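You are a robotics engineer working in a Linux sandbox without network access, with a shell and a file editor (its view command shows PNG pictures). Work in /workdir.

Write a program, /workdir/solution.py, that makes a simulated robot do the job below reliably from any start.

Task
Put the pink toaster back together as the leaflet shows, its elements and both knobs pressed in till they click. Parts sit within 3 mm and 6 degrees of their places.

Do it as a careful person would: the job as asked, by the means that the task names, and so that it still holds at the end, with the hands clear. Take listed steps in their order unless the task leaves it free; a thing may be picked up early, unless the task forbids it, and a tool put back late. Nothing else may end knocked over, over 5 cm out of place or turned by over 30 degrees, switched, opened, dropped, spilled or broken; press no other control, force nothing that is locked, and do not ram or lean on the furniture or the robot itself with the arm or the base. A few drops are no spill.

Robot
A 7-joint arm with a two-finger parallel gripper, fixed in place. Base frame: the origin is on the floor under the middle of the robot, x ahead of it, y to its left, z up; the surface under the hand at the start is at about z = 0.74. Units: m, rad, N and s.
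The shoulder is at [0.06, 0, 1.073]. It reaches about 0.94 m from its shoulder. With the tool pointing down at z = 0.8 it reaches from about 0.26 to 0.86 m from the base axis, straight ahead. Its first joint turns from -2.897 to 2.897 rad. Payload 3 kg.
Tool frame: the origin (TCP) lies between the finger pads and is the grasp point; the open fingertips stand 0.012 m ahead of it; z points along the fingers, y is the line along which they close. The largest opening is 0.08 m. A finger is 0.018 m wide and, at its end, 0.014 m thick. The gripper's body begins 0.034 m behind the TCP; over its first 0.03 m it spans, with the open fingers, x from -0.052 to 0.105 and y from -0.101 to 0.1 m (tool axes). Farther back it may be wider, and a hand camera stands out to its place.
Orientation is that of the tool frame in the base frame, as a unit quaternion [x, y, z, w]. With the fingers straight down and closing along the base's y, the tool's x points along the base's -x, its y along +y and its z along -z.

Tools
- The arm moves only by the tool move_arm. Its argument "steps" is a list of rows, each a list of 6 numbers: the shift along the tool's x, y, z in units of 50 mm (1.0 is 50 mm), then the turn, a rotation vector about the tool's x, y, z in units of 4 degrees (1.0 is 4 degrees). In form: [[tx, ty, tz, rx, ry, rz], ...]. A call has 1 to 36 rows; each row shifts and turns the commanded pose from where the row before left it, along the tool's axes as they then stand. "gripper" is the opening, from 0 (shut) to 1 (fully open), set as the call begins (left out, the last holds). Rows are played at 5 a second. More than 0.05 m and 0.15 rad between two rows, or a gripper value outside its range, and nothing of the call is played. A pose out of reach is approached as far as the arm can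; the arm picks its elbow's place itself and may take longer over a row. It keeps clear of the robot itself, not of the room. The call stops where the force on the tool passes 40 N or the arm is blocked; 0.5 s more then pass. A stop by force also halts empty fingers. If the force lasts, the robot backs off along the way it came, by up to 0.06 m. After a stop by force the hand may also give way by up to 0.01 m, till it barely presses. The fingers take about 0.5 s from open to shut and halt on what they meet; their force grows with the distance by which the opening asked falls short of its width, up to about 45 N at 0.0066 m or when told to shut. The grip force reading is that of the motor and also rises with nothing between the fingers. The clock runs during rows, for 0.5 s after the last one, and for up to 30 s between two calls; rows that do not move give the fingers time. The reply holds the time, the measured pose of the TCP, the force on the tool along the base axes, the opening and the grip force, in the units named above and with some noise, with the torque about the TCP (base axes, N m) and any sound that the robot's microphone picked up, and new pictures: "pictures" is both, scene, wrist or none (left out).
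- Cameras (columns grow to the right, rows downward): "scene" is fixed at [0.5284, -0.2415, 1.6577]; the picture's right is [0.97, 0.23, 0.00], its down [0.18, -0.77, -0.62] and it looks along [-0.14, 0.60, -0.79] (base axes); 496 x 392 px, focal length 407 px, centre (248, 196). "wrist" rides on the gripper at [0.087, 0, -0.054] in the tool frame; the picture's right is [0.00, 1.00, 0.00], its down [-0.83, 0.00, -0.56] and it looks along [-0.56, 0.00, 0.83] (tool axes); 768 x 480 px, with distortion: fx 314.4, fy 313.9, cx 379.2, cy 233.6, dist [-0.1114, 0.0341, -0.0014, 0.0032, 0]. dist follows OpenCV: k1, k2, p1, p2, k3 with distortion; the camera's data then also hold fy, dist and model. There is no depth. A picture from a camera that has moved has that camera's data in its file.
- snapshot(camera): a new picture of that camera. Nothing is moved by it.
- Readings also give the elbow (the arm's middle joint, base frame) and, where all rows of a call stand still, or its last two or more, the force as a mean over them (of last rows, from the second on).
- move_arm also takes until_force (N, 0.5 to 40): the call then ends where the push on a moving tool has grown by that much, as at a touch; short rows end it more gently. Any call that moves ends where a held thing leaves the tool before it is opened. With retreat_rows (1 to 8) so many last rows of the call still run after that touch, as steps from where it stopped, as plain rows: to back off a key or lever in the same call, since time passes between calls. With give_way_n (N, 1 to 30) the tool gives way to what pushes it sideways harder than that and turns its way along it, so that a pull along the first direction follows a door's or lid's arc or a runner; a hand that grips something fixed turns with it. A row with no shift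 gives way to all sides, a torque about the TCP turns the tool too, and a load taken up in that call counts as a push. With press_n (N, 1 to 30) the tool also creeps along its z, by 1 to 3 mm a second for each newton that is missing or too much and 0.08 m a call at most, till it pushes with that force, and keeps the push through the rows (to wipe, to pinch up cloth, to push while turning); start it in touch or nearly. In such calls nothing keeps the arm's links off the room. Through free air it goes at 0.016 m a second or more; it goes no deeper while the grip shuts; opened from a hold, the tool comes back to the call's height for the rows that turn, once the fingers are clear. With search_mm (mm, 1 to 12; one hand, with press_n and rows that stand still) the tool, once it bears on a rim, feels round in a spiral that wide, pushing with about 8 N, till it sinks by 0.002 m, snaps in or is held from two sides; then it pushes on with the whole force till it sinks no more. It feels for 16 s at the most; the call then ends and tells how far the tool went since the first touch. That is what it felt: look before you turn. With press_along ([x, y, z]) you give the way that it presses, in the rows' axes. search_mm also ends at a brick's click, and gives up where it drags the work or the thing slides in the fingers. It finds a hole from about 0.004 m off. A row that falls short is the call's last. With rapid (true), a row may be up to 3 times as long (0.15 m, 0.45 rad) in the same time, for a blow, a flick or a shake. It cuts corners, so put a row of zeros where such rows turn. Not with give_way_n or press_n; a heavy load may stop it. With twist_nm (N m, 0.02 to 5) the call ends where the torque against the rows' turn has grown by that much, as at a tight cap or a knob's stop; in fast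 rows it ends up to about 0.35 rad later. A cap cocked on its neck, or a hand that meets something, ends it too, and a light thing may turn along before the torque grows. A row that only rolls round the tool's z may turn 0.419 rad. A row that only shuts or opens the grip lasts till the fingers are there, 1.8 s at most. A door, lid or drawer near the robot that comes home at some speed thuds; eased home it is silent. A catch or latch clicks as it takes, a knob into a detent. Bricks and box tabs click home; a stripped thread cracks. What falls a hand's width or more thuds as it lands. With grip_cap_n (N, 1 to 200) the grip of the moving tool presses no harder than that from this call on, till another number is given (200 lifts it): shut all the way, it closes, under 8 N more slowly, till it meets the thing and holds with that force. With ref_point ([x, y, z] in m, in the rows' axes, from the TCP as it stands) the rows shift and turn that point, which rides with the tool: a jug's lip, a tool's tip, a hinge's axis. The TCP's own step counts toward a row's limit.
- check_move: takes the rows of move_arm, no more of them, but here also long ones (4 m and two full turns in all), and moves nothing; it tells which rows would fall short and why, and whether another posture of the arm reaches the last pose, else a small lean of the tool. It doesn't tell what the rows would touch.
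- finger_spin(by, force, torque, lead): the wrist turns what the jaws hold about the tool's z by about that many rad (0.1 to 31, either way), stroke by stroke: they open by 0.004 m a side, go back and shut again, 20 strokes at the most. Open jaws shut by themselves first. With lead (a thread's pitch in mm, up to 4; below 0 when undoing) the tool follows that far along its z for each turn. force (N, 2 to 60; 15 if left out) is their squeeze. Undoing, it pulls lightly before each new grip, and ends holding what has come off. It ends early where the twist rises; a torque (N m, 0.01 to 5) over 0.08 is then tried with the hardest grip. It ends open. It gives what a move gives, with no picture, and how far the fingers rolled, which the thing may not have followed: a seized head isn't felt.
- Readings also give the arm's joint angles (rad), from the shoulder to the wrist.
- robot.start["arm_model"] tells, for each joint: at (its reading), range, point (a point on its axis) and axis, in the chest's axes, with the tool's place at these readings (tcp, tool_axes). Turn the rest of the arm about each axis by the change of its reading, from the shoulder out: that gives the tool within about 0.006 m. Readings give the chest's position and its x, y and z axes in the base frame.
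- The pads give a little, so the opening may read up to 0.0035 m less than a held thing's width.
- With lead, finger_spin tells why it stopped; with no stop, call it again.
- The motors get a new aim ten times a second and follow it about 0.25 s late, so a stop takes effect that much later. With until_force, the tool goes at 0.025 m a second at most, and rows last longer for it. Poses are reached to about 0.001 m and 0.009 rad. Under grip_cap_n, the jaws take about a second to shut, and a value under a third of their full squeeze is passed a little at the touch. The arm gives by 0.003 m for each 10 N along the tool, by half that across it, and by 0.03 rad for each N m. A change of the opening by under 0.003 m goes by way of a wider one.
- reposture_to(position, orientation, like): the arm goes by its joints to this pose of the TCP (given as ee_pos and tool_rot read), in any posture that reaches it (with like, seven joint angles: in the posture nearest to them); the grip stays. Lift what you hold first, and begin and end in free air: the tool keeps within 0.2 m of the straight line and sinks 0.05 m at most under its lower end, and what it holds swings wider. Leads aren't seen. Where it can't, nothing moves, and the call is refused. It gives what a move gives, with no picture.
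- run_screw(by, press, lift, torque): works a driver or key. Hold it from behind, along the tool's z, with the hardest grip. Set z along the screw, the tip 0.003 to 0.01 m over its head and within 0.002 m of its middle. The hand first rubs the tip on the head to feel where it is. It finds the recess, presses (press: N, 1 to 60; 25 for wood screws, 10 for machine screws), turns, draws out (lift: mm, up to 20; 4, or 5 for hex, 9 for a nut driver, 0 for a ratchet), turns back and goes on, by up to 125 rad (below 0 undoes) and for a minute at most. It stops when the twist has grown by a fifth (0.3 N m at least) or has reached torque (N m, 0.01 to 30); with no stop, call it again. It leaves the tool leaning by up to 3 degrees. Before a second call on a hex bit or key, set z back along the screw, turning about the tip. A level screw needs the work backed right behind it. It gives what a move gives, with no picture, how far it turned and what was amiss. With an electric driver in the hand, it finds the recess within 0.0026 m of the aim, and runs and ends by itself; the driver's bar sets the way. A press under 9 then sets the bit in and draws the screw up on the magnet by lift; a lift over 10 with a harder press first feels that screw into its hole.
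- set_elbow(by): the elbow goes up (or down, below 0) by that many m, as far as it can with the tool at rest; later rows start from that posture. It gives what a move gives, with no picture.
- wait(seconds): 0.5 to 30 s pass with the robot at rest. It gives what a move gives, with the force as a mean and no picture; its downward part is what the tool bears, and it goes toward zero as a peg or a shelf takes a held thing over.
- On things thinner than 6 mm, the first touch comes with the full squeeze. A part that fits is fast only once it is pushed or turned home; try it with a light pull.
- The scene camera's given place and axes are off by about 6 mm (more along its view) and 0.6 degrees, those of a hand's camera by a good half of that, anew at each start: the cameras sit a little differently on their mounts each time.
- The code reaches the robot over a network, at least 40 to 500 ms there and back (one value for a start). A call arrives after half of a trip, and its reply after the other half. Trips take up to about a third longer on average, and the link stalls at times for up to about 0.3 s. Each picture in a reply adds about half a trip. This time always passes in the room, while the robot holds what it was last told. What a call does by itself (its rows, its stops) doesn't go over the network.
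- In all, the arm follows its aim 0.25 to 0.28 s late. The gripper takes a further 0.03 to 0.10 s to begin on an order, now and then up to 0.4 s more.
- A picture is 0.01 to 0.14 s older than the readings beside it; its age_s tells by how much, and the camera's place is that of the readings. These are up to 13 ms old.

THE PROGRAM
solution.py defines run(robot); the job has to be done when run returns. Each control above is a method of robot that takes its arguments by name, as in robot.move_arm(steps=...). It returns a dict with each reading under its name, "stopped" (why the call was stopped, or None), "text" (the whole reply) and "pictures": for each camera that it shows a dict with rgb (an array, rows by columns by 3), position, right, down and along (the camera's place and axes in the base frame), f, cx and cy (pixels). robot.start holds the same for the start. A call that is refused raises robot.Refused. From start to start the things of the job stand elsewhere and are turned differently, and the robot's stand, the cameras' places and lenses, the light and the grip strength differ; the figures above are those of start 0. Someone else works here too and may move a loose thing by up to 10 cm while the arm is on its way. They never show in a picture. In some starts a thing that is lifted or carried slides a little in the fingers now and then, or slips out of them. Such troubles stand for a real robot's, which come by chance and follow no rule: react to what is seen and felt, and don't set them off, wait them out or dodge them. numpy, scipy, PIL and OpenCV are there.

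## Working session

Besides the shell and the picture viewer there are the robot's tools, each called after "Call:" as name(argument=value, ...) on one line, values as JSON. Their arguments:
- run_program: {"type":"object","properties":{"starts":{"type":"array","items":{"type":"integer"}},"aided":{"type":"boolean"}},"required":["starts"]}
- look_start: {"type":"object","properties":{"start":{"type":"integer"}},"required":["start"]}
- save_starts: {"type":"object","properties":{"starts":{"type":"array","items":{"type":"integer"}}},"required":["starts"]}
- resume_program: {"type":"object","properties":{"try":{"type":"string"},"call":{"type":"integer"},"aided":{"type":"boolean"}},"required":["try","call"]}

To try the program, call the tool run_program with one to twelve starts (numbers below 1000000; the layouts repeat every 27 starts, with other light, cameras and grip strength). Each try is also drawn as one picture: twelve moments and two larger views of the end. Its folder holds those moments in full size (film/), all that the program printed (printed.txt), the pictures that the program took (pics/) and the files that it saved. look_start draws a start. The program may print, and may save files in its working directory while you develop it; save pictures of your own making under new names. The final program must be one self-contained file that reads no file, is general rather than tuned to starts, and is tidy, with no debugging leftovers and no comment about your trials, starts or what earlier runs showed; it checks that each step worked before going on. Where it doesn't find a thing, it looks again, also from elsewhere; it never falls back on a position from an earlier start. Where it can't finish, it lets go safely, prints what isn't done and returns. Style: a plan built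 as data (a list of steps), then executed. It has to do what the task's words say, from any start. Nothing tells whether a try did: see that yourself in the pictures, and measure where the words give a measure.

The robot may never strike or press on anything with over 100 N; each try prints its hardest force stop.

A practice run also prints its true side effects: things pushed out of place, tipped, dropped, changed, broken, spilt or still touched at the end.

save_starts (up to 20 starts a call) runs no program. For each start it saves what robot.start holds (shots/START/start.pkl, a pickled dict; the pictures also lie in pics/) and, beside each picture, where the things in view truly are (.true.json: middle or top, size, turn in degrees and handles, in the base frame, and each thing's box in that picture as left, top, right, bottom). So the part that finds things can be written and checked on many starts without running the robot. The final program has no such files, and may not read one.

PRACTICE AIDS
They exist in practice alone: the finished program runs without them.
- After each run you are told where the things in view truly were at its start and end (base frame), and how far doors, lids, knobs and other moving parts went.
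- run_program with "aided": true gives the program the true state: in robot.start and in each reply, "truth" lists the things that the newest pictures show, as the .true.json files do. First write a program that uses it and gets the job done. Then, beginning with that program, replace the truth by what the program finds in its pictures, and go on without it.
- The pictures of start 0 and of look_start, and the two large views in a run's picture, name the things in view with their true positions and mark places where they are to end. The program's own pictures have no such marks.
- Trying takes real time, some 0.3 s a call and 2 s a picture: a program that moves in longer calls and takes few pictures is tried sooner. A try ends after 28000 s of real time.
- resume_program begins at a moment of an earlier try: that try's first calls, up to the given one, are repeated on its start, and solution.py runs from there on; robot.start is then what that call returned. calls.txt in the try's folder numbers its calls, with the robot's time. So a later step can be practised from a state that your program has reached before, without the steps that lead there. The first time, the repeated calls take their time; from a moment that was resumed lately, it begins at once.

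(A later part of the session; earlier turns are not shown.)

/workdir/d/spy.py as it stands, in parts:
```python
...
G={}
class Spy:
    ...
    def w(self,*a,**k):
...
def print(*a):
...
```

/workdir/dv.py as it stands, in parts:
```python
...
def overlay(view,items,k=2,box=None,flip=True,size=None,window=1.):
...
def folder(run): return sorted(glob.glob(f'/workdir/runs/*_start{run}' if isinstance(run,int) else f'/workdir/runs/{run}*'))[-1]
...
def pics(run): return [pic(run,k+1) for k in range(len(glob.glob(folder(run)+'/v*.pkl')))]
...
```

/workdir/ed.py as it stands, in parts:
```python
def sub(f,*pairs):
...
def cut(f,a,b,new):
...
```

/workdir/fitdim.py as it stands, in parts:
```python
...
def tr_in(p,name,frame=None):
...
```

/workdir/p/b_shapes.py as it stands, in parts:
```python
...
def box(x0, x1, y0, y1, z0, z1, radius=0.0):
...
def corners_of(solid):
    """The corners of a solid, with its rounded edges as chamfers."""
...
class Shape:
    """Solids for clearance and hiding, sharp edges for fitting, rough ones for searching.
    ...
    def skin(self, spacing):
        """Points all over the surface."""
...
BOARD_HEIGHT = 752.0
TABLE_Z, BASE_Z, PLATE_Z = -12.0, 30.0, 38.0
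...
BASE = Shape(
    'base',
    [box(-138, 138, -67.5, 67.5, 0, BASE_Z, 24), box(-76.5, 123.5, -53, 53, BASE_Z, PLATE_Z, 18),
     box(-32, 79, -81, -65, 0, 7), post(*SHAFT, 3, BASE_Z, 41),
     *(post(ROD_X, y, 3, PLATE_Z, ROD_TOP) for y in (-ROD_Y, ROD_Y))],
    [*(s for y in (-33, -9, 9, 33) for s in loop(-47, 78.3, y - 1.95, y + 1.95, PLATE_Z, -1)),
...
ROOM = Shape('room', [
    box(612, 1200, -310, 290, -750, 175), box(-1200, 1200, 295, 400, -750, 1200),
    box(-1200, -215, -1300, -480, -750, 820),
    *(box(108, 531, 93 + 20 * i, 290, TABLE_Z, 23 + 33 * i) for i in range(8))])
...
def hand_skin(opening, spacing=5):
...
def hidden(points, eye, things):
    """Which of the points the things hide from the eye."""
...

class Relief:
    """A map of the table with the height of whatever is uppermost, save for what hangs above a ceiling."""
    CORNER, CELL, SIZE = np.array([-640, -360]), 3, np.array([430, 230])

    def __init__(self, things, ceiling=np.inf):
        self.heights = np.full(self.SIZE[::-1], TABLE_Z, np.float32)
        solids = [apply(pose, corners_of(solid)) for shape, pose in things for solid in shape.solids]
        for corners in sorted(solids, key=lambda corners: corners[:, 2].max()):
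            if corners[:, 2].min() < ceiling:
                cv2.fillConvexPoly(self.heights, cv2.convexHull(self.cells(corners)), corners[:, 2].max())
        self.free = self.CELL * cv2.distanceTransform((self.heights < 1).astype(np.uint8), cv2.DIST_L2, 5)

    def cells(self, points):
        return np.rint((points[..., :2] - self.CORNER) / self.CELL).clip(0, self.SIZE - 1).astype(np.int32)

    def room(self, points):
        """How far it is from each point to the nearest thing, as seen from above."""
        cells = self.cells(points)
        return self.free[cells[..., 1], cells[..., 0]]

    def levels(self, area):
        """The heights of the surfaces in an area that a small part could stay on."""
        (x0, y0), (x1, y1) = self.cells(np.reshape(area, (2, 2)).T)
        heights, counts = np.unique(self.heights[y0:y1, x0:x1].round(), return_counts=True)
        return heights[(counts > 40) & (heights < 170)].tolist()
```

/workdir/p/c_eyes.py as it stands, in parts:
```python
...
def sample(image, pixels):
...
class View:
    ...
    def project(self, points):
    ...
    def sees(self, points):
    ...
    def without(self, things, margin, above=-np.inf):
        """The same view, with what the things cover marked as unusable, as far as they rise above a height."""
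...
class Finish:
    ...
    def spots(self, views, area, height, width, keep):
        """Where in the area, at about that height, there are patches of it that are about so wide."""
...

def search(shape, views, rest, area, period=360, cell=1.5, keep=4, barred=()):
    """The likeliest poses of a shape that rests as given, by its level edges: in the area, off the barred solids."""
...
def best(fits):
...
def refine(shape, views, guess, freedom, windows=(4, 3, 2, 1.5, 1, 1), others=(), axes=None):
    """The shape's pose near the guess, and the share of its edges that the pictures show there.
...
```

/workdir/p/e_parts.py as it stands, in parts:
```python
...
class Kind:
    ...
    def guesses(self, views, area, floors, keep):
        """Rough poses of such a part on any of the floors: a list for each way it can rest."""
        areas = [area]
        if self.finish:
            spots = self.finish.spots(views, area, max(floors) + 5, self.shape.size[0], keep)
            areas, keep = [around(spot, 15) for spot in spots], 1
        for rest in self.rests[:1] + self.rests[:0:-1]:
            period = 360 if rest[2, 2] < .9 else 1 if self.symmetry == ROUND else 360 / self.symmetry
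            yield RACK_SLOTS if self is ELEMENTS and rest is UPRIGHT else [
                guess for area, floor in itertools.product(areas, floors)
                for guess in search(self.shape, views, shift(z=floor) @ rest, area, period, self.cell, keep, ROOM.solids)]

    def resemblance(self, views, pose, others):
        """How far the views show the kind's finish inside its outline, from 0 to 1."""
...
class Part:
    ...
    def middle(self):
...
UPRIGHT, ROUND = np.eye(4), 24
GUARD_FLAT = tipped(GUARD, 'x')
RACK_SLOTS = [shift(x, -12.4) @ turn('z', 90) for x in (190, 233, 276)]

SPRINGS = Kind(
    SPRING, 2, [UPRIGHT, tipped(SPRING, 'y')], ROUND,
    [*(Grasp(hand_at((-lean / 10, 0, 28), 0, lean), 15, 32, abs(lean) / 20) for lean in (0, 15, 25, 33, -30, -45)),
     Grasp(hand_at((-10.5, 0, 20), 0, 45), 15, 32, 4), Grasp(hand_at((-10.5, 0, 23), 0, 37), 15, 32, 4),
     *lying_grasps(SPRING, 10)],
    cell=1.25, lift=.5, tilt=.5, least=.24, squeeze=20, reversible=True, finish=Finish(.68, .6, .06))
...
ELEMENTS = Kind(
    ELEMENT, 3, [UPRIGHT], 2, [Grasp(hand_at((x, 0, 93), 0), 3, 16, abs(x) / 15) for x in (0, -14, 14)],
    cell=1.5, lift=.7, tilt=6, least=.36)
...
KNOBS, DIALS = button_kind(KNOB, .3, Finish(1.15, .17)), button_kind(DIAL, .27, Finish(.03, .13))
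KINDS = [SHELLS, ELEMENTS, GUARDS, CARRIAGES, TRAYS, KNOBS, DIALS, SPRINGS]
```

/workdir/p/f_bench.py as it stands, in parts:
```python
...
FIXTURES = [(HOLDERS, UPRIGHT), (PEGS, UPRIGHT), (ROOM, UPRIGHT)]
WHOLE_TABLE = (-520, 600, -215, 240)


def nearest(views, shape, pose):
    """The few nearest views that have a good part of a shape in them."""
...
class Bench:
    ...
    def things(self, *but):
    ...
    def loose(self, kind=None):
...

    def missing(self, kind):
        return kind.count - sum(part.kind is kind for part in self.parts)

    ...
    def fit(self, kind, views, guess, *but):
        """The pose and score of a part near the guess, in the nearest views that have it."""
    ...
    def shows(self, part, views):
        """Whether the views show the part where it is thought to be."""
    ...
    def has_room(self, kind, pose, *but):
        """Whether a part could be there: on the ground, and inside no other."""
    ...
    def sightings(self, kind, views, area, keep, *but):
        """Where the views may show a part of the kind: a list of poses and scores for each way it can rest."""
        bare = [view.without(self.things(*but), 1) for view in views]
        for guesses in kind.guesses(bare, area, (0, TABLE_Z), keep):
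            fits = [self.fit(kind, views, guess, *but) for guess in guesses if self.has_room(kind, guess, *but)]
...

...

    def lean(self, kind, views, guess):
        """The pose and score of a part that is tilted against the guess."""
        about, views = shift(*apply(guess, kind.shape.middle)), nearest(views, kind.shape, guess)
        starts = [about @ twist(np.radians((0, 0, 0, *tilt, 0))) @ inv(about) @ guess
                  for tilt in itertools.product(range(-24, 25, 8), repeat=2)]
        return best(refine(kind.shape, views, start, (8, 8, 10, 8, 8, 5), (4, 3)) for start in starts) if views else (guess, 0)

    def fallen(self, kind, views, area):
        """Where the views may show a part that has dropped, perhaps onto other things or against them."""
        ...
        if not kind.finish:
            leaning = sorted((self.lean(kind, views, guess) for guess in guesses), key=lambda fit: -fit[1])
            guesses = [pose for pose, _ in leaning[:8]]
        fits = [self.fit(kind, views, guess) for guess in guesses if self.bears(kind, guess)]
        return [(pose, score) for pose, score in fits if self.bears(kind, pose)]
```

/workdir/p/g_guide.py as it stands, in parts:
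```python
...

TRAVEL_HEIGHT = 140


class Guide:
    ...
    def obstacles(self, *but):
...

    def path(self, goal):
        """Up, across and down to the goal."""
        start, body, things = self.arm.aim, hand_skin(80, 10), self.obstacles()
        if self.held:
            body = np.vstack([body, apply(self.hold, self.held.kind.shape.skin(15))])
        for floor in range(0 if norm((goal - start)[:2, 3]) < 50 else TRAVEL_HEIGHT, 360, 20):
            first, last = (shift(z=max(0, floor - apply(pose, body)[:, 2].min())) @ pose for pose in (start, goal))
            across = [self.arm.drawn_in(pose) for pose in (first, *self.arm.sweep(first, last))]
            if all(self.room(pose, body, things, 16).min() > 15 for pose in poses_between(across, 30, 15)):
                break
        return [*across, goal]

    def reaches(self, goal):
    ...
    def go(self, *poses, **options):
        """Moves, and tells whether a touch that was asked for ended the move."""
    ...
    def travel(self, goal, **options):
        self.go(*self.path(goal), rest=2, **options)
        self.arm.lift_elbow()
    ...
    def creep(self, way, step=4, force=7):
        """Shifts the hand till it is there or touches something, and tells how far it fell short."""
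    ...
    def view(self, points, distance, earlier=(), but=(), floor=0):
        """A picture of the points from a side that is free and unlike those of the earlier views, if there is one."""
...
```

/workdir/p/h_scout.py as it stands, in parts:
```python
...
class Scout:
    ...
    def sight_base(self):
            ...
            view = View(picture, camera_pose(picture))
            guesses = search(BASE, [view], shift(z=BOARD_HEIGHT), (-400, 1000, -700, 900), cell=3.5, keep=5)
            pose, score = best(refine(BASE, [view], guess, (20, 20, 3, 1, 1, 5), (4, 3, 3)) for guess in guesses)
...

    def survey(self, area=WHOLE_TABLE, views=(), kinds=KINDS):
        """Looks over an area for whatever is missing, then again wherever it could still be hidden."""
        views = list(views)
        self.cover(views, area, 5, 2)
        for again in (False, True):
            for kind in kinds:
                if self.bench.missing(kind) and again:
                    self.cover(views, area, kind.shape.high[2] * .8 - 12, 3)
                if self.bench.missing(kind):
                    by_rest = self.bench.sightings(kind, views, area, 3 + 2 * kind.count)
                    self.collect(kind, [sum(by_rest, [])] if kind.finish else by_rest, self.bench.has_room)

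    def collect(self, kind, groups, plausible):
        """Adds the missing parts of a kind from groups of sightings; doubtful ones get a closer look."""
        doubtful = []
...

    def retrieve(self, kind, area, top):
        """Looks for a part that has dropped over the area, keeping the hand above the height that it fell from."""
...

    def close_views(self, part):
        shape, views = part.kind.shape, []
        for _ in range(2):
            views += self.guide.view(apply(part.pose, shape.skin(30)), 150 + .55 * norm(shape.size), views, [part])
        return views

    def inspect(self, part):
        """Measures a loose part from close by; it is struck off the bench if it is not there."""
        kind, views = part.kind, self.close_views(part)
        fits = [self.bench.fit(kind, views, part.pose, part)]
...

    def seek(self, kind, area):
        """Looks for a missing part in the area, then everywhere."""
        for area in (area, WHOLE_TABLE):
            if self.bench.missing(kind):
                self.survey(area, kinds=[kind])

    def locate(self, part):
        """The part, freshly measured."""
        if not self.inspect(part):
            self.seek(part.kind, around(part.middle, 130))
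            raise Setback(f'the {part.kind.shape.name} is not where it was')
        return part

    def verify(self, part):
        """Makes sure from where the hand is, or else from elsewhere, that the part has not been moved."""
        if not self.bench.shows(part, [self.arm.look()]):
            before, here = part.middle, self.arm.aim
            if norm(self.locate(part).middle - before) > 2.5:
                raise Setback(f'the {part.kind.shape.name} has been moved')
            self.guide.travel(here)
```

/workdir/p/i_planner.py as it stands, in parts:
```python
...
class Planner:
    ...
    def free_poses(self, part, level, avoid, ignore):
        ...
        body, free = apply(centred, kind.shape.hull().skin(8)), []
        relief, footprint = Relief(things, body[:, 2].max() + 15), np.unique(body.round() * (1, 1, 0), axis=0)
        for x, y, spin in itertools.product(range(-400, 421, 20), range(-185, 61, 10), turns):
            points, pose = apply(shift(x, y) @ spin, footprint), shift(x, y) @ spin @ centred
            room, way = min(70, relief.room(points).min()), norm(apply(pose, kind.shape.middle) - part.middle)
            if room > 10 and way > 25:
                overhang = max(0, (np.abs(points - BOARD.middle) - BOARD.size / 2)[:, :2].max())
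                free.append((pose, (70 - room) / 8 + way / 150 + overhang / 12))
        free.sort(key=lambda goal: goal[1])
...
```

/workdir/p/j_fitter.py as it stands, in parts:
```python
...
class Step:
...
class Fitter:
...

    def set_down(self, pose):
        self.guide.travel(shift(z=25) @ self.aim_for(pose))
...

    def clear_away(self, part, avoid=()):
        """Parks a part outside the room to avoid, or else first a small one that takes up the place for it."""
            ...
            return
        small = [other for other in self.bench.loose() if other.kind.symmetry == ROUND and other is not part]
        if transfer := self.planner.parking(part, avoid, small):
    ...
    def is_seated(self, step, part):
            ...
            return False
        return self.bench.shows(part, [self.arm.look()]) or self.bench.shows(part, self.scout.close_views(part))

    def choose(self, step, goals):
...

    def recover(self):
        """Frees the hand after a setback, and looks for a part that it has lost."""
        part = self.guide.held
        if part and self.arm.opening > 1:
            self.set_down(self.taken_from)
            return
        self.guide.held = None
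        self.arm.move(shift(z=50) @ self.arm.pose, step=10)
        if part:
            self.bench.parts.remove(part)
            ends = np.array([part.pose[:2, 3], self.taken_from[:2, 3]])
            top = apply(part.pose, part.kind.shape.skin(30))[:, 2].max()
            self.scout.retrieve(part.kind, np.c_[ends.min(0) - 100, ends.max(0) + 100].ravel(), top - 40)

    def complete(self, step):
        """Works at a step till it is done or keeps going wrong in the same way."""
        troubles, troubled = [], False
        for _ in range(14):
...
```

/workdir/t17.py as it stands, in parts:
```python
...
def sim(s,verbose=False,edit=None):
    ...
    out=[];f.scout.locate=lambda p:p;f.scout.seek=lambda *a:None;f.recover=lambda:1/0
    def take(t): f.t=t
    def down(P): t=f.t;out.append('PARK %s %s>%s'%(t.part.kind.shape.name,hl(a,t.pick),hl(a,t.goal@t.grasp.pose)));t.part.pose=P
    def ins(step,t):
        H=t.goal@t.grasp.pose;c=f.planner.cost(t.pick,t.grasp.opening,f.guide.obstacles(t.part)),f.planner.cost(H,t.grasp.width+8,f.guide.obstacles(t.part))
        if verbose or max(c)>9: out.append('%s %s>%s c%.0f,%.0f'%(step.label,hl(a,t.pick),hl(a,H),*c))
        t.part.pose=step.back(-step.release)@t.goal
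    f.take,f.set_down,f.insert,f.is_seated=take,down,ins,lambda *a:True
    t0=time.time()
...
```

```bash
cd /workdir && grep -m1 SURVEY runs/020_start380/log.txt | grep -o 'tray.*'; grep -m1 SURVEY runs/020_start379/log.txt | grep -o 'tray.*'; cat > t27.py <<'E'
from t12 import *
P=[p for p in pics(379) if p['step']=='front spring'];arm,b,g,pl=fake(P[-1])
sp=b.loose(SPRINGS)[0];step=PLAN[1];goals=[(step.back(step.release) @ step.seat, 0)]
print([(p.kind.shape.name,p.middle.round()) for p in b.parts])
part,room=pl.blocker(sp,goals);print(part.kind.shape.name,[P[:3,3].round() for s,P in room])
small=[o for o in b.loose() if o.kind.symmetry==ROUND]
old=pl.onward_cost;N=[]
def oc(*a): N.append(old(*a));return N[-1]
pl.onward_cost=oc
for ig in ([],small):
    N.clear();G=pl.free_poses(part,0,room,ig);print(len(N),len(G),[(P[:2,3].round(),round(yaw_of(P)),round(c,1)) for P,c in G[:3]])
E
python3 t27.py
```

```text
tray [-333 -131 9] | knob [-125 -198 10] | spring [-157 -13 15] | spring [-29 -182 15]
tray [-333 -132 9] | knob [-22 -184 10] | dial [-125 98 -2] | spring [-85 -171 15] | spring [-278 108 -5]
[('shell', array([-311.,    6.,   65.])), ('element', array([277., -12.,  50.])), ('element', array([234., -12.,  50.])), ('element', array([191., -12.,  49.])), ('guard', array([344., -12.,  38.])), ('guard', array([520., -17.,   3.])), ('carriage', array([ 316., -152.,   21.])), ('tray', array([-333., -132.,    9.])), ('knob', array([ -22., -184.,   10.])), ('dial', array([-125.,   98.,   -2.])), ('spring', array([-278.,  109.,   -5.])), ('spring', array([102.,  21.,  53.]))]
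shell [array([-278.,  109.,    5.]), array([-278.,  109.,    5.]), array([-211.,  -52.,  148.]), array([-180.,  -89.,  160.]), array([-150., -127.,  172.]), array([-119., -164.,  184.]), array([ -88., -202.,  197.]), array([ -57., -239.,  209.]), array([ -26., -277.,  221.])]
0 0 []
0 0 []
```

```bash
cd /workdir && cat > t28.py <<'E'
from t12 import *
s=int(sys.argv[1]);kind={k.shape.name:k for k in KINDS}[sys.argv[2]]
A=pics(s);n=[i for i,p in enumerate(A) if p['step']][0];P=[p for p in A[:n] if p['tag'] not in('inspect','verify')];last=A[n]
arm,b,g,pl=fake(last);b.parts=[p for p in b.parts if p.kind is not kind];V=[view(p,last['frame'],last['mount']) for p in P]
T=[t for p in A[:n] for t in tr_in(p,kind.shape.name,last['frame'])];c=T[0][0];print(c,len(V),[p['tag'] for p in A[:n]])
bare=[v.without(b.things(),1) for v in V]
print('spots',np.round(kind.finish.spots(bare,WHOLE_TABLE,5,kind.shape.size[0],5)))
for r in b.sightings(kind,V,WHOLE_TABLE,5): print([('%.2f'%q,apply(Q,kind.shape.middle).round()) for Q,q in r])
Q=shift(*c)@shift(*-kind.shape.middle);F=b.fit(kind,V,Q);print('fit true',F[1],kind.resemblance(nearest(V,kind.shape,Q),F[0],b.things()),b.has_room(kind,Q))
W=[v for v in V if v.sees(c[None])[0]]
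grid([overlay(v,[(kind.shape,F[0])],3,size=(100,80)) for v in W[:10]],5,flip=False)
for v in W: px=v.project(c[None]+(0,0,8))[None];col=sample(v.image,px)[0,0];print(round(col[0]-col[1],2),round(col[1]-col[2],2),end=' | ')
E
python3 t28.py 380 dial
```

```text
[ 151.28 -127.59    8.99] 28 ['find_base', 'find_base', 'find_base', 'find_base', 'find_base', 'find_base', 'cover', 'cover', 'cover', 'cover', 'cover', 'cover', 'cover', 'cover', 'cover', 'cover', 'cover', 'inspect', 'inspect', 'cover', 'cover', 'cover', 'cover', 'cover', 'cover', 'cover', 'cover', 'cover', 'cover', 'cover', 'inspect', 'inspect']
spots [[-168  -67]
 [ 116  -91]
 [ 196 -141]
 [ 510   93]
 [ 150  -89]]
[('0.03', array([-152.,  -72.,    9.])), ('0.02', array([-152.,  -72.,   -3.])), ('0.04', array([126., -84.,   9.])), ('0.03', array([126., -84.,  -3.])), ('0.04', array([ 197., -143.,    9.])), ('0.06', array([ 187., -140.,   -3.])), ('0.07', array([513.,  93.,  -3.])), ('0.03', array([136., -83.,   9.])), ('0.02', array([168., -94.,  -3.]))]
[('0.01', array([-153.,  -48.,   17.])), ('0.02', array([-153.,  -58.,    5.])), ('0.03', array([131., -85.,  17.])), ('0.03', array([129., -84.,   5.])), ('0.05', array([ 184., -126.,   17.])), ('0.02', array([ 188., -126.,    5.])), ('0.19', array([513.,  97.,   5.])), ('0.04', array([135., -84.,  17.])), ('0.02', array([158., -94.,   4.]))]
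fit true 0.4758163186364111 1 True
0.04 0.04 | 0.0 0.03 | 0.04 0.04 | 0.04 0.04 | 0.05 0.04 | 0.04 0.04 | 0.05 0.04 | 0.32 0.46 | 0.04 0.04 | 0.04 0.05 | 0.04 0.04 | 0.04 0.04 | 0.05 0.04 | 
```

View /workdir/v/a.png

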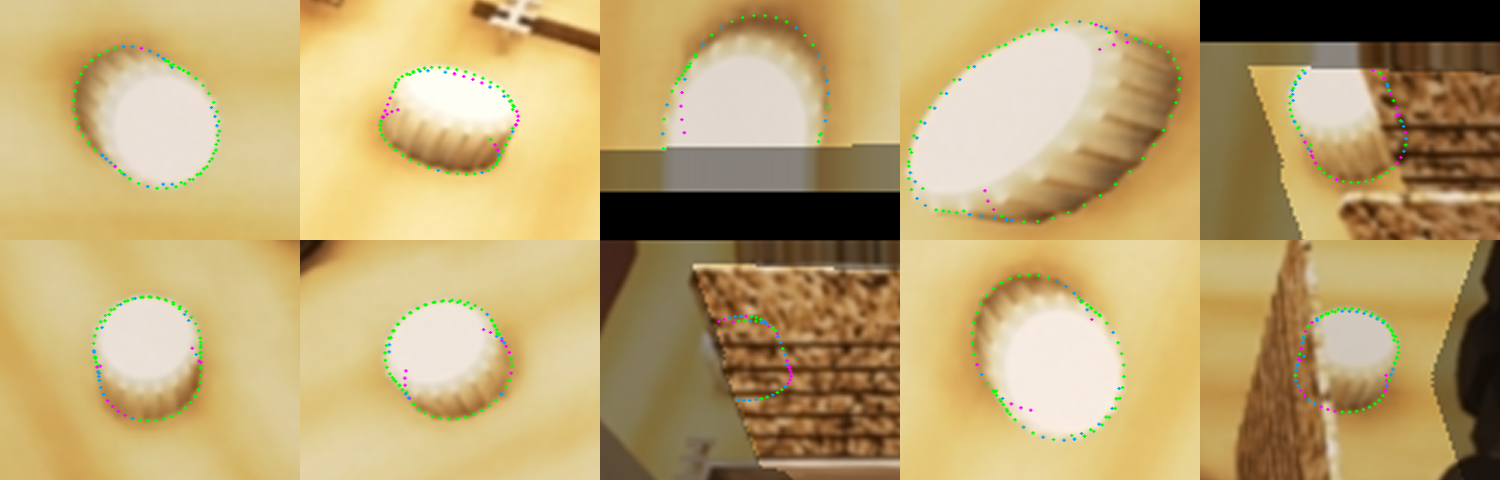

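```bash
cd /workdir && cat > t29.py <<'E'
from t12 import *
cv2.setNumThreads(1)
for d in sys.argv[1:]:
    try:
        A=[pic(d,k+1) for k in range(min(36,len(glob.glob(folder(d)+'/v*.pkl'))))];n=[i for i,p in enumerate(A) if p['step']][0]
    except Exception: continue
    P=[p for p in A[:n] if p['tag'] not in('inspect','verify')][:17];last=A[n];V=[view(p,last['frame'],last['mount']) for p in P];txt=d
    for kind in (DIALS,KNOBS,SPRINGS):
        arm,b,g,pl=fake(last);b.parts=[p for p in b.parts if p.kind is not kind and not (p.kind.finish and KINDS.index(p.kind)>KINDS.index(kind))]
        T=[]
        for t in [t for p in A[:len(P)] for t in tr_in(p,kind.shape.name,last['frame'])]:
            if all(norm(t[0]-o)>9 for o in T): T.append(t[0])
        bare=[v.without(b.things(),1) for v in V];S=kind.finish.spots(bare,WHOLE_TABLE,5,kind.shape.size[0],12);txt+=' | '+kind.shape.name
        for c in T:
            G=search(kind.shape,bare,shift(z=0 if c[2]>7 else -12),WHOLE_TABLE,1,kind.cell,12,ROOM.solids)
            r=lambda L:next((i for i,x in enumerate(L) if norm(np.array(x)[:2]-c[:2])<12),'X')
            txt+=' c%s e%s'%(r(S),r([Q[:3,3] for Q in G]))
    print(txt,flush=True)
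E
ls runs | grep -e ^01[5679] -e ^020 > o1.txt; (OMP_NUM_THREADS=1 python3 t29.py $(head -16 o1.txt) > o_0.txt 2>&1 & OMP_NUM_THREADS=1 python3 t29.py $(tail -n +17 o1.txt) > o_9.txt 2>&1; wait); cat o_0.txt o_9.txt
```

```text
015_start29 | dial c0 e0 | knob c0 e0 | spring c1 e0 c0 e1
015_start41 | dial c0 e0 | knob c0 e0 | spring c0 e0 c3 e5
015_start49 | dial c0 e0 | knob c0 e0 | spring c1 e0 c0 e1
016_start272 | dial c0 e0 | knob c0 e0 | spring c1 e1 c0 e0
016_start277 | dial c0 e0 | knob c0 e0 | spring c0 e0 c1 e1
016_start278 | dial c0 e0 | knob c0 e0 | spring c1 e0 c0 e1
016_start291 | dial c0 e0 | knob c0 e0 | spring c1 e1 c0 e0
017_start299 | dial c0 e0 | knob c0 e0 | spring c1 e0 c0 e1
017_start301 | dial c0 e0 | knob c0 e0 | spring c1 e1 c0 e0
017_start306 | dial c0 e0 | knob cX e0 | spring c0 e0 c1 e1
017_start308 | dial c1 e0 | knob c0 e0 | spring c0 e0 c1 e1
017_start321 | dial c0 e0 | knob c0 e0 | spring c0 e0 c1 e0
017_start324 | dial c0 e0 | knob c0 e0 | spring c1 e4 c0 e0
019_start352 | dial c0 e0 | knob c0 e0 | spring c1 eX c0 e0
019_start354 | dial c2 e0 | knob c0 e0 | spring c1 e0 c0 e0
019_start359 | dial c0 e0 | knob c0 e0 | spring c1 e0 c0 e1
019_start360 | dial c0 e0 | knob cX e0 | spring c0 e1 c1 e0
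019_start363 | dial c0 e0 | knob c0 e0 | spring c0 e1 c1 e0
019_start365 | dial c0 e0 | knob c0 e0 | spring c0 e0 cX eX
019_start373 | dial c0 e0 | knob c0 e0 | spring c0 e0 c1 e0
020_start379 | dial c0 e0 | knob c0 e0 | spring c1 eX c0 e0
020_start380 | dial cX e0 | knob c0 e0 | spring c1 e1 c0 e0
020_start385 | dial c0 e0 | knob c0 e0 | spring c0 e0 c1 e1
020_start387 | dial c0 e0 | knob cX e0 | spring c0 e1 c1 e0
020_start388 | dial c0 e0 | knob cX e0 | spring c1 e0 c0 e1
020_start389 | dial c0 e0 | knob c0 e0 | spring c0 e0 c1 e1
020_start402 | dial c0 e0 | knob c0 e0 | spring c1 e0 c0 e0
```

```bash
cd /workdir && for s in 388 387 360; do python3 t28.py $s knob | cut -c1-400 | grep -v -e '^ \[' -e '^\[(' ; echo; done
```

```text
[  46.3  -202.42    9.52] 18 ['find_base', 'find_base', 'find_base', 'find_base', 'find_base', 'find_base', 'cover', 'cover', 'cover', 'cover', 'cover', 'cover', 'cover', 'cover', 'cover', 'cover', 'cover', 'cover']
spots [[  46 -215]
fit true 0.58290017 0.98512113 True
0.95 0.24 | 1.38 0.21 | 1.41 0.21 | 1.02 0.19 | 1.32 0.21 | 0.75 0.2 | 

[ -51.65 -201.4     9.69] 13 ['find_base', 'find_base', 'find_base', 'find_base', 'find_base', 'cover', 'cover', 'cover', 'cover', 'cover', 'cover', 'cover', 'cover']
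spots [[ -54 -215]
fit true 0.59667057 0.92689896 True
1.44 0.18 | 1.41 0.18 | 0.49 0.18 | 1.44 0.15 | 

[ -51.3  -201.21    9.85] 13 ['find_base', 'find_base', 'find_base', 'find_base', 'find_base', 'cover', 'cover', 'cover', 'cover', 'cover', 'cover', 'cover', 'cover']
spots [[ -52 -215]
fit true 0.5661131 0.8340719 True
1.42 0.18 | 1.42 0.18 | 0.36 0.17 | 
```

```bash
cd /workdir && python3 - <<'E'
from ed import *
cut('p/b_shapes.py','class Relief:',None,'''class Relief:
    """Maps of the table: how high the uppermost thing is, how high any is close by, and how far off the nearest is.

    What hangs above the ceiling is left out.
    """
    CORNER, CELL, SIZE = np.array([-720, -420]), 3, np.array([480, 260])

    def __init__(self, things, ceiling=np.inf):
        self.heights = np.full(self.SIZE[::-1], -BOARD_HEIGHT, np.float32)
        solids = [apply(pose, corners_of(solid)) for shape, pose in things for solid in shape.solids]
        for corners in sorted(solids, key=lambda corners: corners[:, 2].max()):
            if corners[:, 2].min() < ceiling:
                cv2.fillConvexPoly(self.heights, cv2.convexHull(self.cells(corners)), corners[:, 2].max())
        self.close_by = cv2.dilate(self.heights, cv2.getStructuringElement(cv2.MORPH_ELLIPSE, (13, 13)))
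        self.room = self.CELL * cv2.distanceTransform((self.heights < 1).astype(np.uint8), cv2.DIST_L2, 5)

    def cells(self, points):
        return np.rint((points[:, :2] - self.CORNER) / self.CELL).clip(0, self.SIZE - 1).astype(np.int32)

    def at(self, points):
        """The index of the points into the maps."""
        return tuple(self.cells(points).T[::-1])

    def levels(self, area):
        """The heights of the surfaces in an area that a small part could stay on."""
        (x0, y0), (x1, y1) = self.cells(np.reshape(area, (2, 2)).T)
        heights, counts = np.unique(self.heights[y0:y1, x0:x1].round(), return_counts=True)
        return heights[(counts > 40) & (abs(heights) < 170)].tolist()
''')
sub('p/i_planner.py',('body[:, 2].max() + 15','body[:, 2].max() + 3'),('relief.room(points).min()','relief.room[relief.at(points)].min()'),
('range(-185, 61, 10)','range(-175, 61, 10)'),('overhang / 12','overhang / 8'))
sub('p/e_parts.py',('''        areas = [area]
        if self.finish:
            spots = self.finish.spots(views, area, max(floors) + 5, self.shape.size[0], keep)
            areas, keep = [around(spot, 15) for spot in spots], 1
''','''        spots = self.finish.spots(views, area, max(floors) + 5, self.shape.size[0], keep) if self.finish else []
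'''),('''            yield RACK_SLOTS if self is ELEMENTS and rest is UPRIGHT else [
                guess for area, floor in itertools.product(areas, floors)
                for guess in search(self.shape, views, shift(z=floor) @ rest, area, period, self.cell, keep, ROOM.solids)]
''','''            places = [(around(spot, 15), 1) for spot in spots]
            if rest is UPRIGHT or not spots:
                places.append((area, self.count if spots else keep))
            yield [guess for (place, count), floor in itertools.product(places, floors)
                   for guess in search(self.shape, views, shift(z=floor) @ rest, place, period, self.cell, count)]
'''),("RACK_SLOTS = [shift(x, -12.4) @ turn('z', 90) for x in (190, 233, 276)]\n",""))
sub('p/c_eyes.py',('period=360, cell=1.5, keep=4, barred=()):','period=360, cell=1.5, keep=4, barred=ROOM.solids):'))
sub('p/h_scout.py',("(-400, 1000, -700, 900), cell=3.5, keep=5)","(-400, 1000, -700, 900), 360, 3.5, 5, barred=())"))
sub('p/f_bench.py',("WHOLE_TABLE = (-520, 600, -215, 240)\n","WHOLE_TABLE = (-520, 600, -215, 240)\nRACK_SLOTS = [shift(x, -12.4) @ turn('z', 90) for x in (190, 233, 276)]\n"),
("for guesses in kind.guesses(bare, area, (0, TABLE_Z), keep):","for guesses in [RACK_SLOTS] if kind is ELEMENTS else kind.guesses(bare, area, (0, TABLE_Z), keep):"),
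('''            leaning = sorted((self.lean(kind, views, guess) for guess in guesses), key=lambda fit: -fit[1])
            guesses = [pose for pose, _ in leaning[:8]]
''','''            guesses.sort(key=lambda guess: -self.lean(kind, views, guess, (0,))[1])
            guesses = [self.lean(kind, views, guess, range(-24, 25, 8))[0] for guess in guesses[:8]]
'''),
('''    def lean(self, kind, views, guess):
        """The pose and score of a part that is tilted against the guess."""''','''    def lean(self, kind, views, guess, tilts):
        """The pose and score of a part that may be tilted against the guess, either way by about one of the tilts."""'''),
("for tilt in itertools.product(range(-24, 25, 8), repeat=2)]","for tilt in itertools.product(tilts, repeat=2)]"))

# low carrying
sub('p/g_guide.py',("TRAVEL_HEIGHT = 140\n","TRAVEL_HEIGHT, CARRY_HEIGHT = 140, 45\n"),
('''    def path(self, goal):
        """Up, across and down to the goal."""
        start, body, things = self.arm.aim, hand_skin(80, 10), self.obstacles()
        if self.held:
            body = np.vstack([body, apply(self.hold, self.held.kind.shape.skin(15))])
        for floor in range(0 if norm((goal - start)[:2, 3]) < 50 else TRAVEL_HEIGHT, 360, 20):
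            first, last = (shift(z=max(0, floor - apply(pose, body)[:, 2].min())) @ pose for pose in (start, goal))
            across = [self.arm.drawn_in(pose) for pose in (first, *self.arm.sweep(first, last))]
            if all(self.room(pose, body, things, 16).min() > 15 for pose in poses_between(across, 30, 15)):
                break
        return [*across, goal]
''','''    def body(self):
        """Points on the hand and on what it holds."""
        if not self.held:
            return hand_skin(80, 10)
        return np.vstack([hand_skin(self.arm.opening, 10), apply(self.hold, self.held.kind.shape.skin(15))])

    def is_clear(self, poses, margin):
        body, things = self.body(), self.obstacles()
        return all(self.room(pose, body, things, margin + 1).min() > margin for pose in poses_between(poses, 30, 15))

    def path(self, goal):
        """Up, across and down to the goal."""
        start, body = self.arm.aim, self.body()
        for floor in range(0 if norm((goal - start)[:2, 3]) < 50 else TRAVEL_HEIGHT, 360, 20):
            first, last = (shift(z=max(0, floor - apply(pose, body)[:, 2].min())) @ pose for pose in (start, goal))
            across = [self.arm.drawn_in(pose) for pose in (first, *self.arm.sweep(first, last))]
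            if self.is_clear(across, 15):
                break
        return [*across, goal]

    def skim(self, corners, relief):
        """A way along the corners that keeps the held part low, and how risky it is should the part fall."""
        poses = [pose for start, end in zip(corners, corners[1:]) for pose in self.arm.sweep(start, end)]
        poses, body = poses_between([corners[0], *poses], 35, 7.5), self.body()
        load, levels = apply(self.hold, self.held.kind.shape.skin(15)), []
        for pose in poses:
            points = apply(pose, body)
            floors = np.maximum(relief.close_by[relief.at(points)] + 16, CARRY_HEIGHT)
            levels.append(pose[2, 3] + (floors - points[:, 2]).max())
        way = [self.arm.drawn_in(shift(z=max(levels[max(0, i - 1):i + 2]) - pose[2, 3]) @ pose) for i, pose in enumerate(poses)]
        falls = [points[:, 2].min() - relief.heights[relief.at(points)].min() for points in (apply(pose, load) for pose in way)]
        return way, (np.clip(falls, 60, 200) - 52).sum()

    def low_path(self, goal):
        """A way to carry the held part low, straight or along the front of the board, if there is one."""
        start, relief = self.arm.aim, Relief(self.obstacles())
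        routes = [[start, goal]]
        for y, turned in itertools.product((-125, -150), range(4)):
            bends = [shift(x - pose[0, 3], y - pose[1, 3]) @ pose
                     for x, pose in zip((start[0, 3], start[0, 3], goal[0, 3]), [start] * (3 - turned) + [goal] * turned)]
            routes.append([start, *bends, goal])
        for way, _ in sorted((self.skim(route, relief) for route in routes), key=lambda option: option[1]):
            way = [max(way[0], start, key=lambda pose: pose[2, 3]), *way[1:-1], max(way[-1], goal, key=lambda pose: pose[2, 3])]
            if max(map(self.arm.strain, way)) < np.inf and self.is_clear(way[1:-1] or way, 10):
                return [*way, goal]
        return None
'''),
('''        self.go(*self.path(goal), rest=2, **options)''','''        self.go(*(self.held and self.low_path(goal) or self.path(goal)), rest=2, **options)'''))

cut('p/h_scout.py','    def survey(','    def collect(','''    def survey(self, area=WHOLE_TABLE, views=(), kinds=KINDS):
        """Looks over an area for whatever is missing, then again wherever it could still be hidden."""
        views = list(views)
        self.cover(views, area, 5, 2)
        for again in (False, True):
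            for kind in kinds:
                if self.bench.missing(kind) and again:
                    self.cover(views, area, kind.shape.high[2] * .8 - 12, 3)
                if self.bench.missing(kind):
                    by_rest = self.bench.sightings(kind, views, area, 3 + 2 * kind.count)
                    self.collect(kind, [sum(by_rest, [])] if kind.finish else by_rest, self.bench.has_room)
        return views

''')
cut('p/h_scout.py','    def retrieve(','    def close_views','')
cut('p/h_scout.py','    def seek(','    def locate','''    def seek(self, kind, area):
        """Looks for a missing part in the area, on the ground and on top of other things, then everywhere."""
        missing = self.bench.missing(kind)
        for area in dict.fromkeys((area, WHOLE_TABLE)):
            if self.bench.missing(kind) == missing:
                views = self.survey(area, kinds=[kind])
            if self.bench.missing(kind) == missing:
                self.cover(views, area, 50, 3)
                self.collect(kind, [self.bench.fallen(kind, views, area)], self.bench.bears)

    def follow_base(self, *but):
        """Measures the toaster again, and moves the working frame along if it has been pushed."""
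        fitted = [(part.kind.shape, part.pose) for part in self.bench.parts if part.fitted and not part.kind.finish]
        views, fits = self.close_views(BASE, UPRIGHT, [part for part in self.bench.parts if part.fitted]), []
        for shape, pose in [(BASE, UPRIGHT), *fitted]:
            others = [thing for thing in self.bench.things() if thing[1] is not pose]
            found, score = refine(shape, views, pose, (6, 6, .1, .01, .01, 3), (6, 4, 3, 2, 1.5, 1, 1), others)
            fits.append((found @ inv(pose), score))
        moved, score = best(fits)
        if score > .45 and norm(apply(moved, BASE.skin(60)) - BASE.skin(60), axis=1).max() > 2:
            self.arm.work_in(self.arm.frame @ moved)
            for part in self.bench.loose():
                part.pose = part.pose if part in but else inv(moved) @ part.pose

''')
sub('p/h_scout.py',('''    def close_views(self, part):
        shape, views = part.kind.shape, []
        for _ in range(2):
            views += self.guide.view(apply(part.pose, shape.skin(30)), 150 + .55 * norm(shape.size), views, [part])
        return views
''','''    def close_views(self, shape, pose, but):
        views = []
        for _ in range(2):
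            views += self.guide.view(apply(pose, shape.skin(30)), 150 + .55 * norm(shape.size), views, but)
        return views
'''),("kind, views = part.kind, self.close_views(part)","kind, views = part.kind, self.close_views(part.kind.shape, part.pose, [part])"))
sub('p/j_fitter.py',('''        return self.bench.shows(part, [self.arm.look()]) or self.bench.shows(part, self.scout.close_views(part))
''','''        if self.bench.shows(part, [self.arm.look()]):
            return True
        self.scout.follow_base(part)
        return self.bench.shows(part, self.scout.close_views(part.kind.shape, part.pose, [part]))
'''))
cut('p/j_fitter.py','    def set_down(','    def clear_away','''    def lower(self, pose):
        """Brings the held part down toward a pose till it touches, and tells how far above the pose it then is."""
        self.guide.travel(shift(z=25) @ self.aim_for(pose))
        self.check_hold()
        self.guide.creep((0, 0, -19))
        self.guide.creep((0, 0, -10), step=1.5)
        return (self.guide.held.pose - pose)[2, 3]

    def put_back(self):
        self.lower(self.taken_from)
        self.let_go(shift(z=40))

    def park(self, part, avoid=()):
        """Puts a part on a free place, if there is a way to."""
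        transfer = self.planner.parking(part, avoid)
        if not transfer:
            return False
        self.take(transfer)
        if self.lower(transfer.goal) > 9:
            self.put_back()
            for other in self.bench.small():
                self.scout.inspect(other)
            self.scout.survey(around(transfer.goal[:3, 3], 150))
            raise Setback(f'the place for the {part.kind.shape.name} is not free')
        self.let_go(shift(z=40))
        if not self.bench.shows(part, [self.arm.look()]):
            self.scout.locate(part)
        return True

''')
sub('p/j_fitter.py',("small = [other for other in self.bench.loose() if other.kind.symmetry == ROUND and other is not part]","small = [other for other in self.bench.small() if other is not part]"))
cut('p/j_fitter.py','    def recover(','    def complete','''    def recover(self):
        """Frees the hand after a setback, looks for a part that it has lost, and checks the toaster's place."""
        part = self.guide.held
        if part and self.arm.opening > 1:
            self.put_back()
            self.scout.follow_base()
            return
        self.guide.held = None
        self.arm.move(shift(z=50) @ self.arm.pose, step=10)
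        if part:
            self.bench.parts.remove(part)
            area, top = around(part.middle, 150), apply(part.pose, part.kind.shape.skin(30))[:, 2].max()
            self.guide.barred = [(Shape('unseen', [box(*area, 0, top - 30)]), UPRIGHT)]
            self.scout.seek(part.kind, area)
            self.guide.barred = []

''')
sub('p/f_bench.py',('''    def missing(self, kind):''','''    def small(self):
        return [part for part in self.loose() if part.kind.finish]

    def missing(self, kind):'''))
E
sed -i 's/f.take,f.set_down,f.insert,f.is_seated=take,down,ins,lambda \*a:True/f.take,f.lower,f.insert,f.is_seated=take,down,ins,lambda *a:True;f.let_go=lambda *a:None;f.bench.shows=lambda *a:True;a.look=lambda:None/; s/t.part.pose=P$/route(t,shift(z=25)@t.goal@t.grasp.pose);t.part.pose=P;return 0/' t17.py
python3 - <<'E'
from ed import *
sub('/workdir/t17.py',("    def take(t): f.t=t\n","""    def take(t): f.t=t
    def route(t,H):
        g=f.guide;a.aim=shift(z=20)@t.pick;g.held,g.hold=t.part,inv(t.grasp.pose);a.reply=dict(a.reply,gripper_width=t.grasp.width/1e3);t0=time.time();w=g.low_path(H)
        if 'R' in os.environ: print('  ',t.part.kind.shape.name,'%.1fs'%(time.time()-t0),w and len(rows_between([a.aim,*w],40,7.5)),w and ' '.join('%.0f,%.0f,%.0f'%(*P[:2,3],apply(P@g.hold,t.part.kind.shape.skin(15))[:,2].min()) for P in w[::max(1,len(w)//9)]))
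        if not w: out.append('HIGH '+t.part.kind.shape.name)
        g.held=None
"""),("        t.part.pose=step.back(-step.release)@t.goal","        route(t,step.back(step.slow-step.release)@H);t.part.pose=step.back(-step.release)@t.goal"))
E
R=1 python3 t17.py 2 1
```

```text
   spring 0.1s 14 -157,-13,61 -131,-10,61 -105,-6,57 -79,-3,57 -53,1,68 -27,4,80 -1,8,80 25,11,80 51,15,132 77,18,132 103,22,133 103,22,133
   spring 0.1s 10 -30,-182,45 -11,-159,45 8,-136,70 26,-113,70 45,-90,70 64,-67,116 83,-44,132 102,-21,133 102,-21,133
   carriage 0.1s 18 353,-170,45 353,-150,45 353,-150,45 322,-150,45 290,-150,45 259,-150,45 227,-150,45 196,-150,45 164,-150,45 133,-150,45 102,-150,54 102,-117,132 102,-84,132 102,-51,132 102,-18,133 102,-18,133
   guard 0.1s 38 355,-12,45 355,-97,45 355,-125,45 355,-125,45 355,-125,45 355,-125,45 355,-125,45 253,-125,45 151,-125,45 50,-125,45 16,-62,103 16,33,103
   guard 0.1s 35 401,-12,45 401,-47,45 401,-81,45 401,-113,45 401,-141,45 369,-150,45 273,-150,45 176,-150,45 80,-150,45 16,-121,54 16,-33,122
   element 0.1s 27 190,-26,45 190,-92,45 190,-125,45 163,-125,45 135,-125,45 108,-125,45 84,-125,45 61,-125,45 37,-125,45 26,-94,54 26,-31,122 26,-0,122
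   element 0.1s 30 233,-12,45 233,-69,45 233,-125,45 215,-125,45 178,-125,45 141,-125,45 107,-125,45 75,-125,45 43,-125,45 12,-125,45 12,-58,122 12,9,145 12,42,122
   element 0.1s 26 276,-12,45 276,-69,45 276,-125,45 254,-125,45 210,-125,45 166,-125,45 125,-125,45 87,-125,45 49,-125,45 12,-125,45 12,-70,122 12,-42,122
   shell 0.1s 24 -302,6,45 -302,-60,45 -302,-125,45 -272,-125,45 -210,-125,46 -150,-125,54 -88,-125,54 -28,-125,54 34,-125,145 33,-62,145 33,0,145
   tray 0.1s 27 -274,-132,45 -249,-138,45 -225,-143,45 -200,-149,45 -175,-154,45 -150,-160,77 -125,-166,77 -101,-171,176 -76,-177,176 -51,-182,176 -26,-188,176 -1,-193,176 23,-199,176 23,-199,9
   knob 0.1s 15 -122,-194,127 -96,-177,151 -71,-159,159 -45,-142,159 -19,-124,159 7,-107,173 32,-89,176 58,-71,176 84,-54,176 109,-36,176 135,-19,176 161,-1,176 161,-1,165
   dial 0.1s 42 156,-128,70 138,-150,46 102,-150,45 65,-150,45 29,-150,45 -7,-150,45 -43,-150,46 -79,-150,46 -116,-150,46 -116,-22,164
2 5s 
   spring 0.1s 12 -85,-170,45 -64,-149,45 -44,-128,45 -23,-107,46 -2,-85,70 19,-64,70 39,-43,85 60,-22,116 81,-0,132 102,21,133 102,21,133
   knob 0.0s 6 -23,-185,45 -52,-180,45 -81,-175,45 -111,-170,45 -140,-165,45 -140,-165,25
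   shell 0.1s 14 -302,6,45 -273,-8,46 -243,-21,57 -214,-34,57 -185,-48,57 -155,-61,57 -126,-75,57 -97,-88,57 -67,-101,57 -38,-115,54 -9,-128,54 21,-142,54 50,-155,46 50,-155,25
   spring 0.1s 20 -279,101,46 -275,93,46 -270,86,46 -265,78,46 -261,71,46 -256,63,46 -251,56,45 -247,48,45 -242,41,46 -237,33,46
   spring 0.1s 26 -244,28,46 -242,29,48 -240,31,61 -239,32,69 -237,34,72 -235,35,72 -233,36,71 -232,38,68 -230,39,64 -228,41,56 -226,42,45 -224,43,45 -223,45,45
   spring 0.1s 22 -219,54,45 -187,47,45 -155,39,46 -123,32,46 -91,25,74 -59,17,80 -26,10,80 6,2,78 38,-5,95 70,-12,132 102,-20,133
   carriage 0.1s 13 353,-171,45 325,-154,132 297,-137,144 269,-120,144 241,-103,144 213,-86,144 185,-69,144 157,-52,132 129,-35,132 102,-18,133 102,-18,133
   dial 0.1s 12 -126,97,46 -137,90,46 -149,83,46 -160,75,46 -172,68,46 -183,61,45 -194,54,45 -206,47,45 -217,39,45 -229,32,45 -240,25,45 -240,25,25
   guard 0.1s 21 355,-13,114 326,-9,115 298,-5,114 270,-1,114 242,3,114 213,6,114 185,10,132 161,13,132 137,17,132 112,20,132 88,23,132 64,26,132 40,30,132 16,33,132 16,33,95
   guard 0.1s 27 523,-20,49 513,-32,49 504,-44,49 494,-56,49 484,-68,48 474,-80,47 464,-92,47 454,-104,46 444,-117,45 434,-129,46 424,-141,47 414,-153,48 404,-165,48
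   guard 0.1s 29 420,-129,45 420,-125,47 422,-125,46 423,-125,46 424,-125,45 425,-125,45 427,-125,46 428,-125,46 429,-125,47 430,-158,45
   guard 0.2s 39 410,-169,45 410,-150,45 410,-150,45 410,-150,45 410,-150,45 377,-150,45 245,-150,146 114,-150,146 16,-121,146 16,-33,95
   element 0.1s 18 190,-27,109 176,-24,109 163,-22,109 149,-20,132 135,-18,132 122,-16,132 108,-13,132 96,-11,132 84,-10,132 73,-8,132 61,-6,132 49,-4,122 37,-2,122 26,-0,122 26,-0,122
   element 0.1s 18 233,-13,45 215,-9,45 196,-4,109 178,0,109 159,5,109 141,10,132 122,14,132 107,18,132 91,22,132 75,26,132 59,30,132 43,34,132 28,38,122 12,42,122 12,42,122
   element 0.1s 20 276,-13,45 257,-15,45 238,-17,45 220,-19,45 201,-21,109 182,-23,117 163,-25,116 144,-27,132 122,-30,145 100,-32,145 78,-35,145 56,-37,132 34,-40,130 12,-42,122 12,-42,122
   shell 0.1s 14 40,-155,45 40,-148,46 40,-140,46 40,-132,54 40,-125,54 40,-125,54 24,-125,145 24,-94,145 24,-62,145 24,-31,145 24,0,145 24,-0,145
   tray 0.1s 25 -274,-132,45 -249,-138,45 -225,-143,45 -200,-149,45 -175,-154,45 -150,-160,77 -125,-166,77 -101,-171,176 -76,-177,176 -51,-182,176 -26,-188,176 -1,-193,176 23,-199,176 23,-199,9
   knob 0.1s 15 -136,-162,114 -109,-148,139 -82,-133,151 -55,-119,159 -28,-104,173 -1,-89,176 26,-75,176 53,-60,176 80,-45,176 107,-31,176 134,-16,176 161,-1,176 161,-1,165
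   dial 0.2s 16 -241,20,45 -231,17,45 -220,13,45 -210,10,45 -199,6,45 -189,3,45 -178,-1,46 -168,-4,46 -157,-8,57 -147,-11,57 -137,-15,82 -126,-18,164 -116,-22,164 -116,-22,160
1 51s PARK knob [ -23 -185   19] h164 l-25>[-140 -165   19] h180 l-25 | PARK shell [-302    6  127] h180 l20>[  50 -155  127] h180 l20 | PARK spring [-279  101    6] h268 l-30>[-237   33   19] h150 l15 | PARK spring [-244   28   18] h240 l-53>[-223   45   23] h75 l37 | PARK dial [-126   97    4] h96 l0>[-240   25   16] h165 l0 | PARK guard [523 -20  17] h157 l-45>[ 404 -165   57] h-0 l45 | PARK guard [ 420 -129   82] h90 l-45>[ 430 -158   74] h240 l45
```

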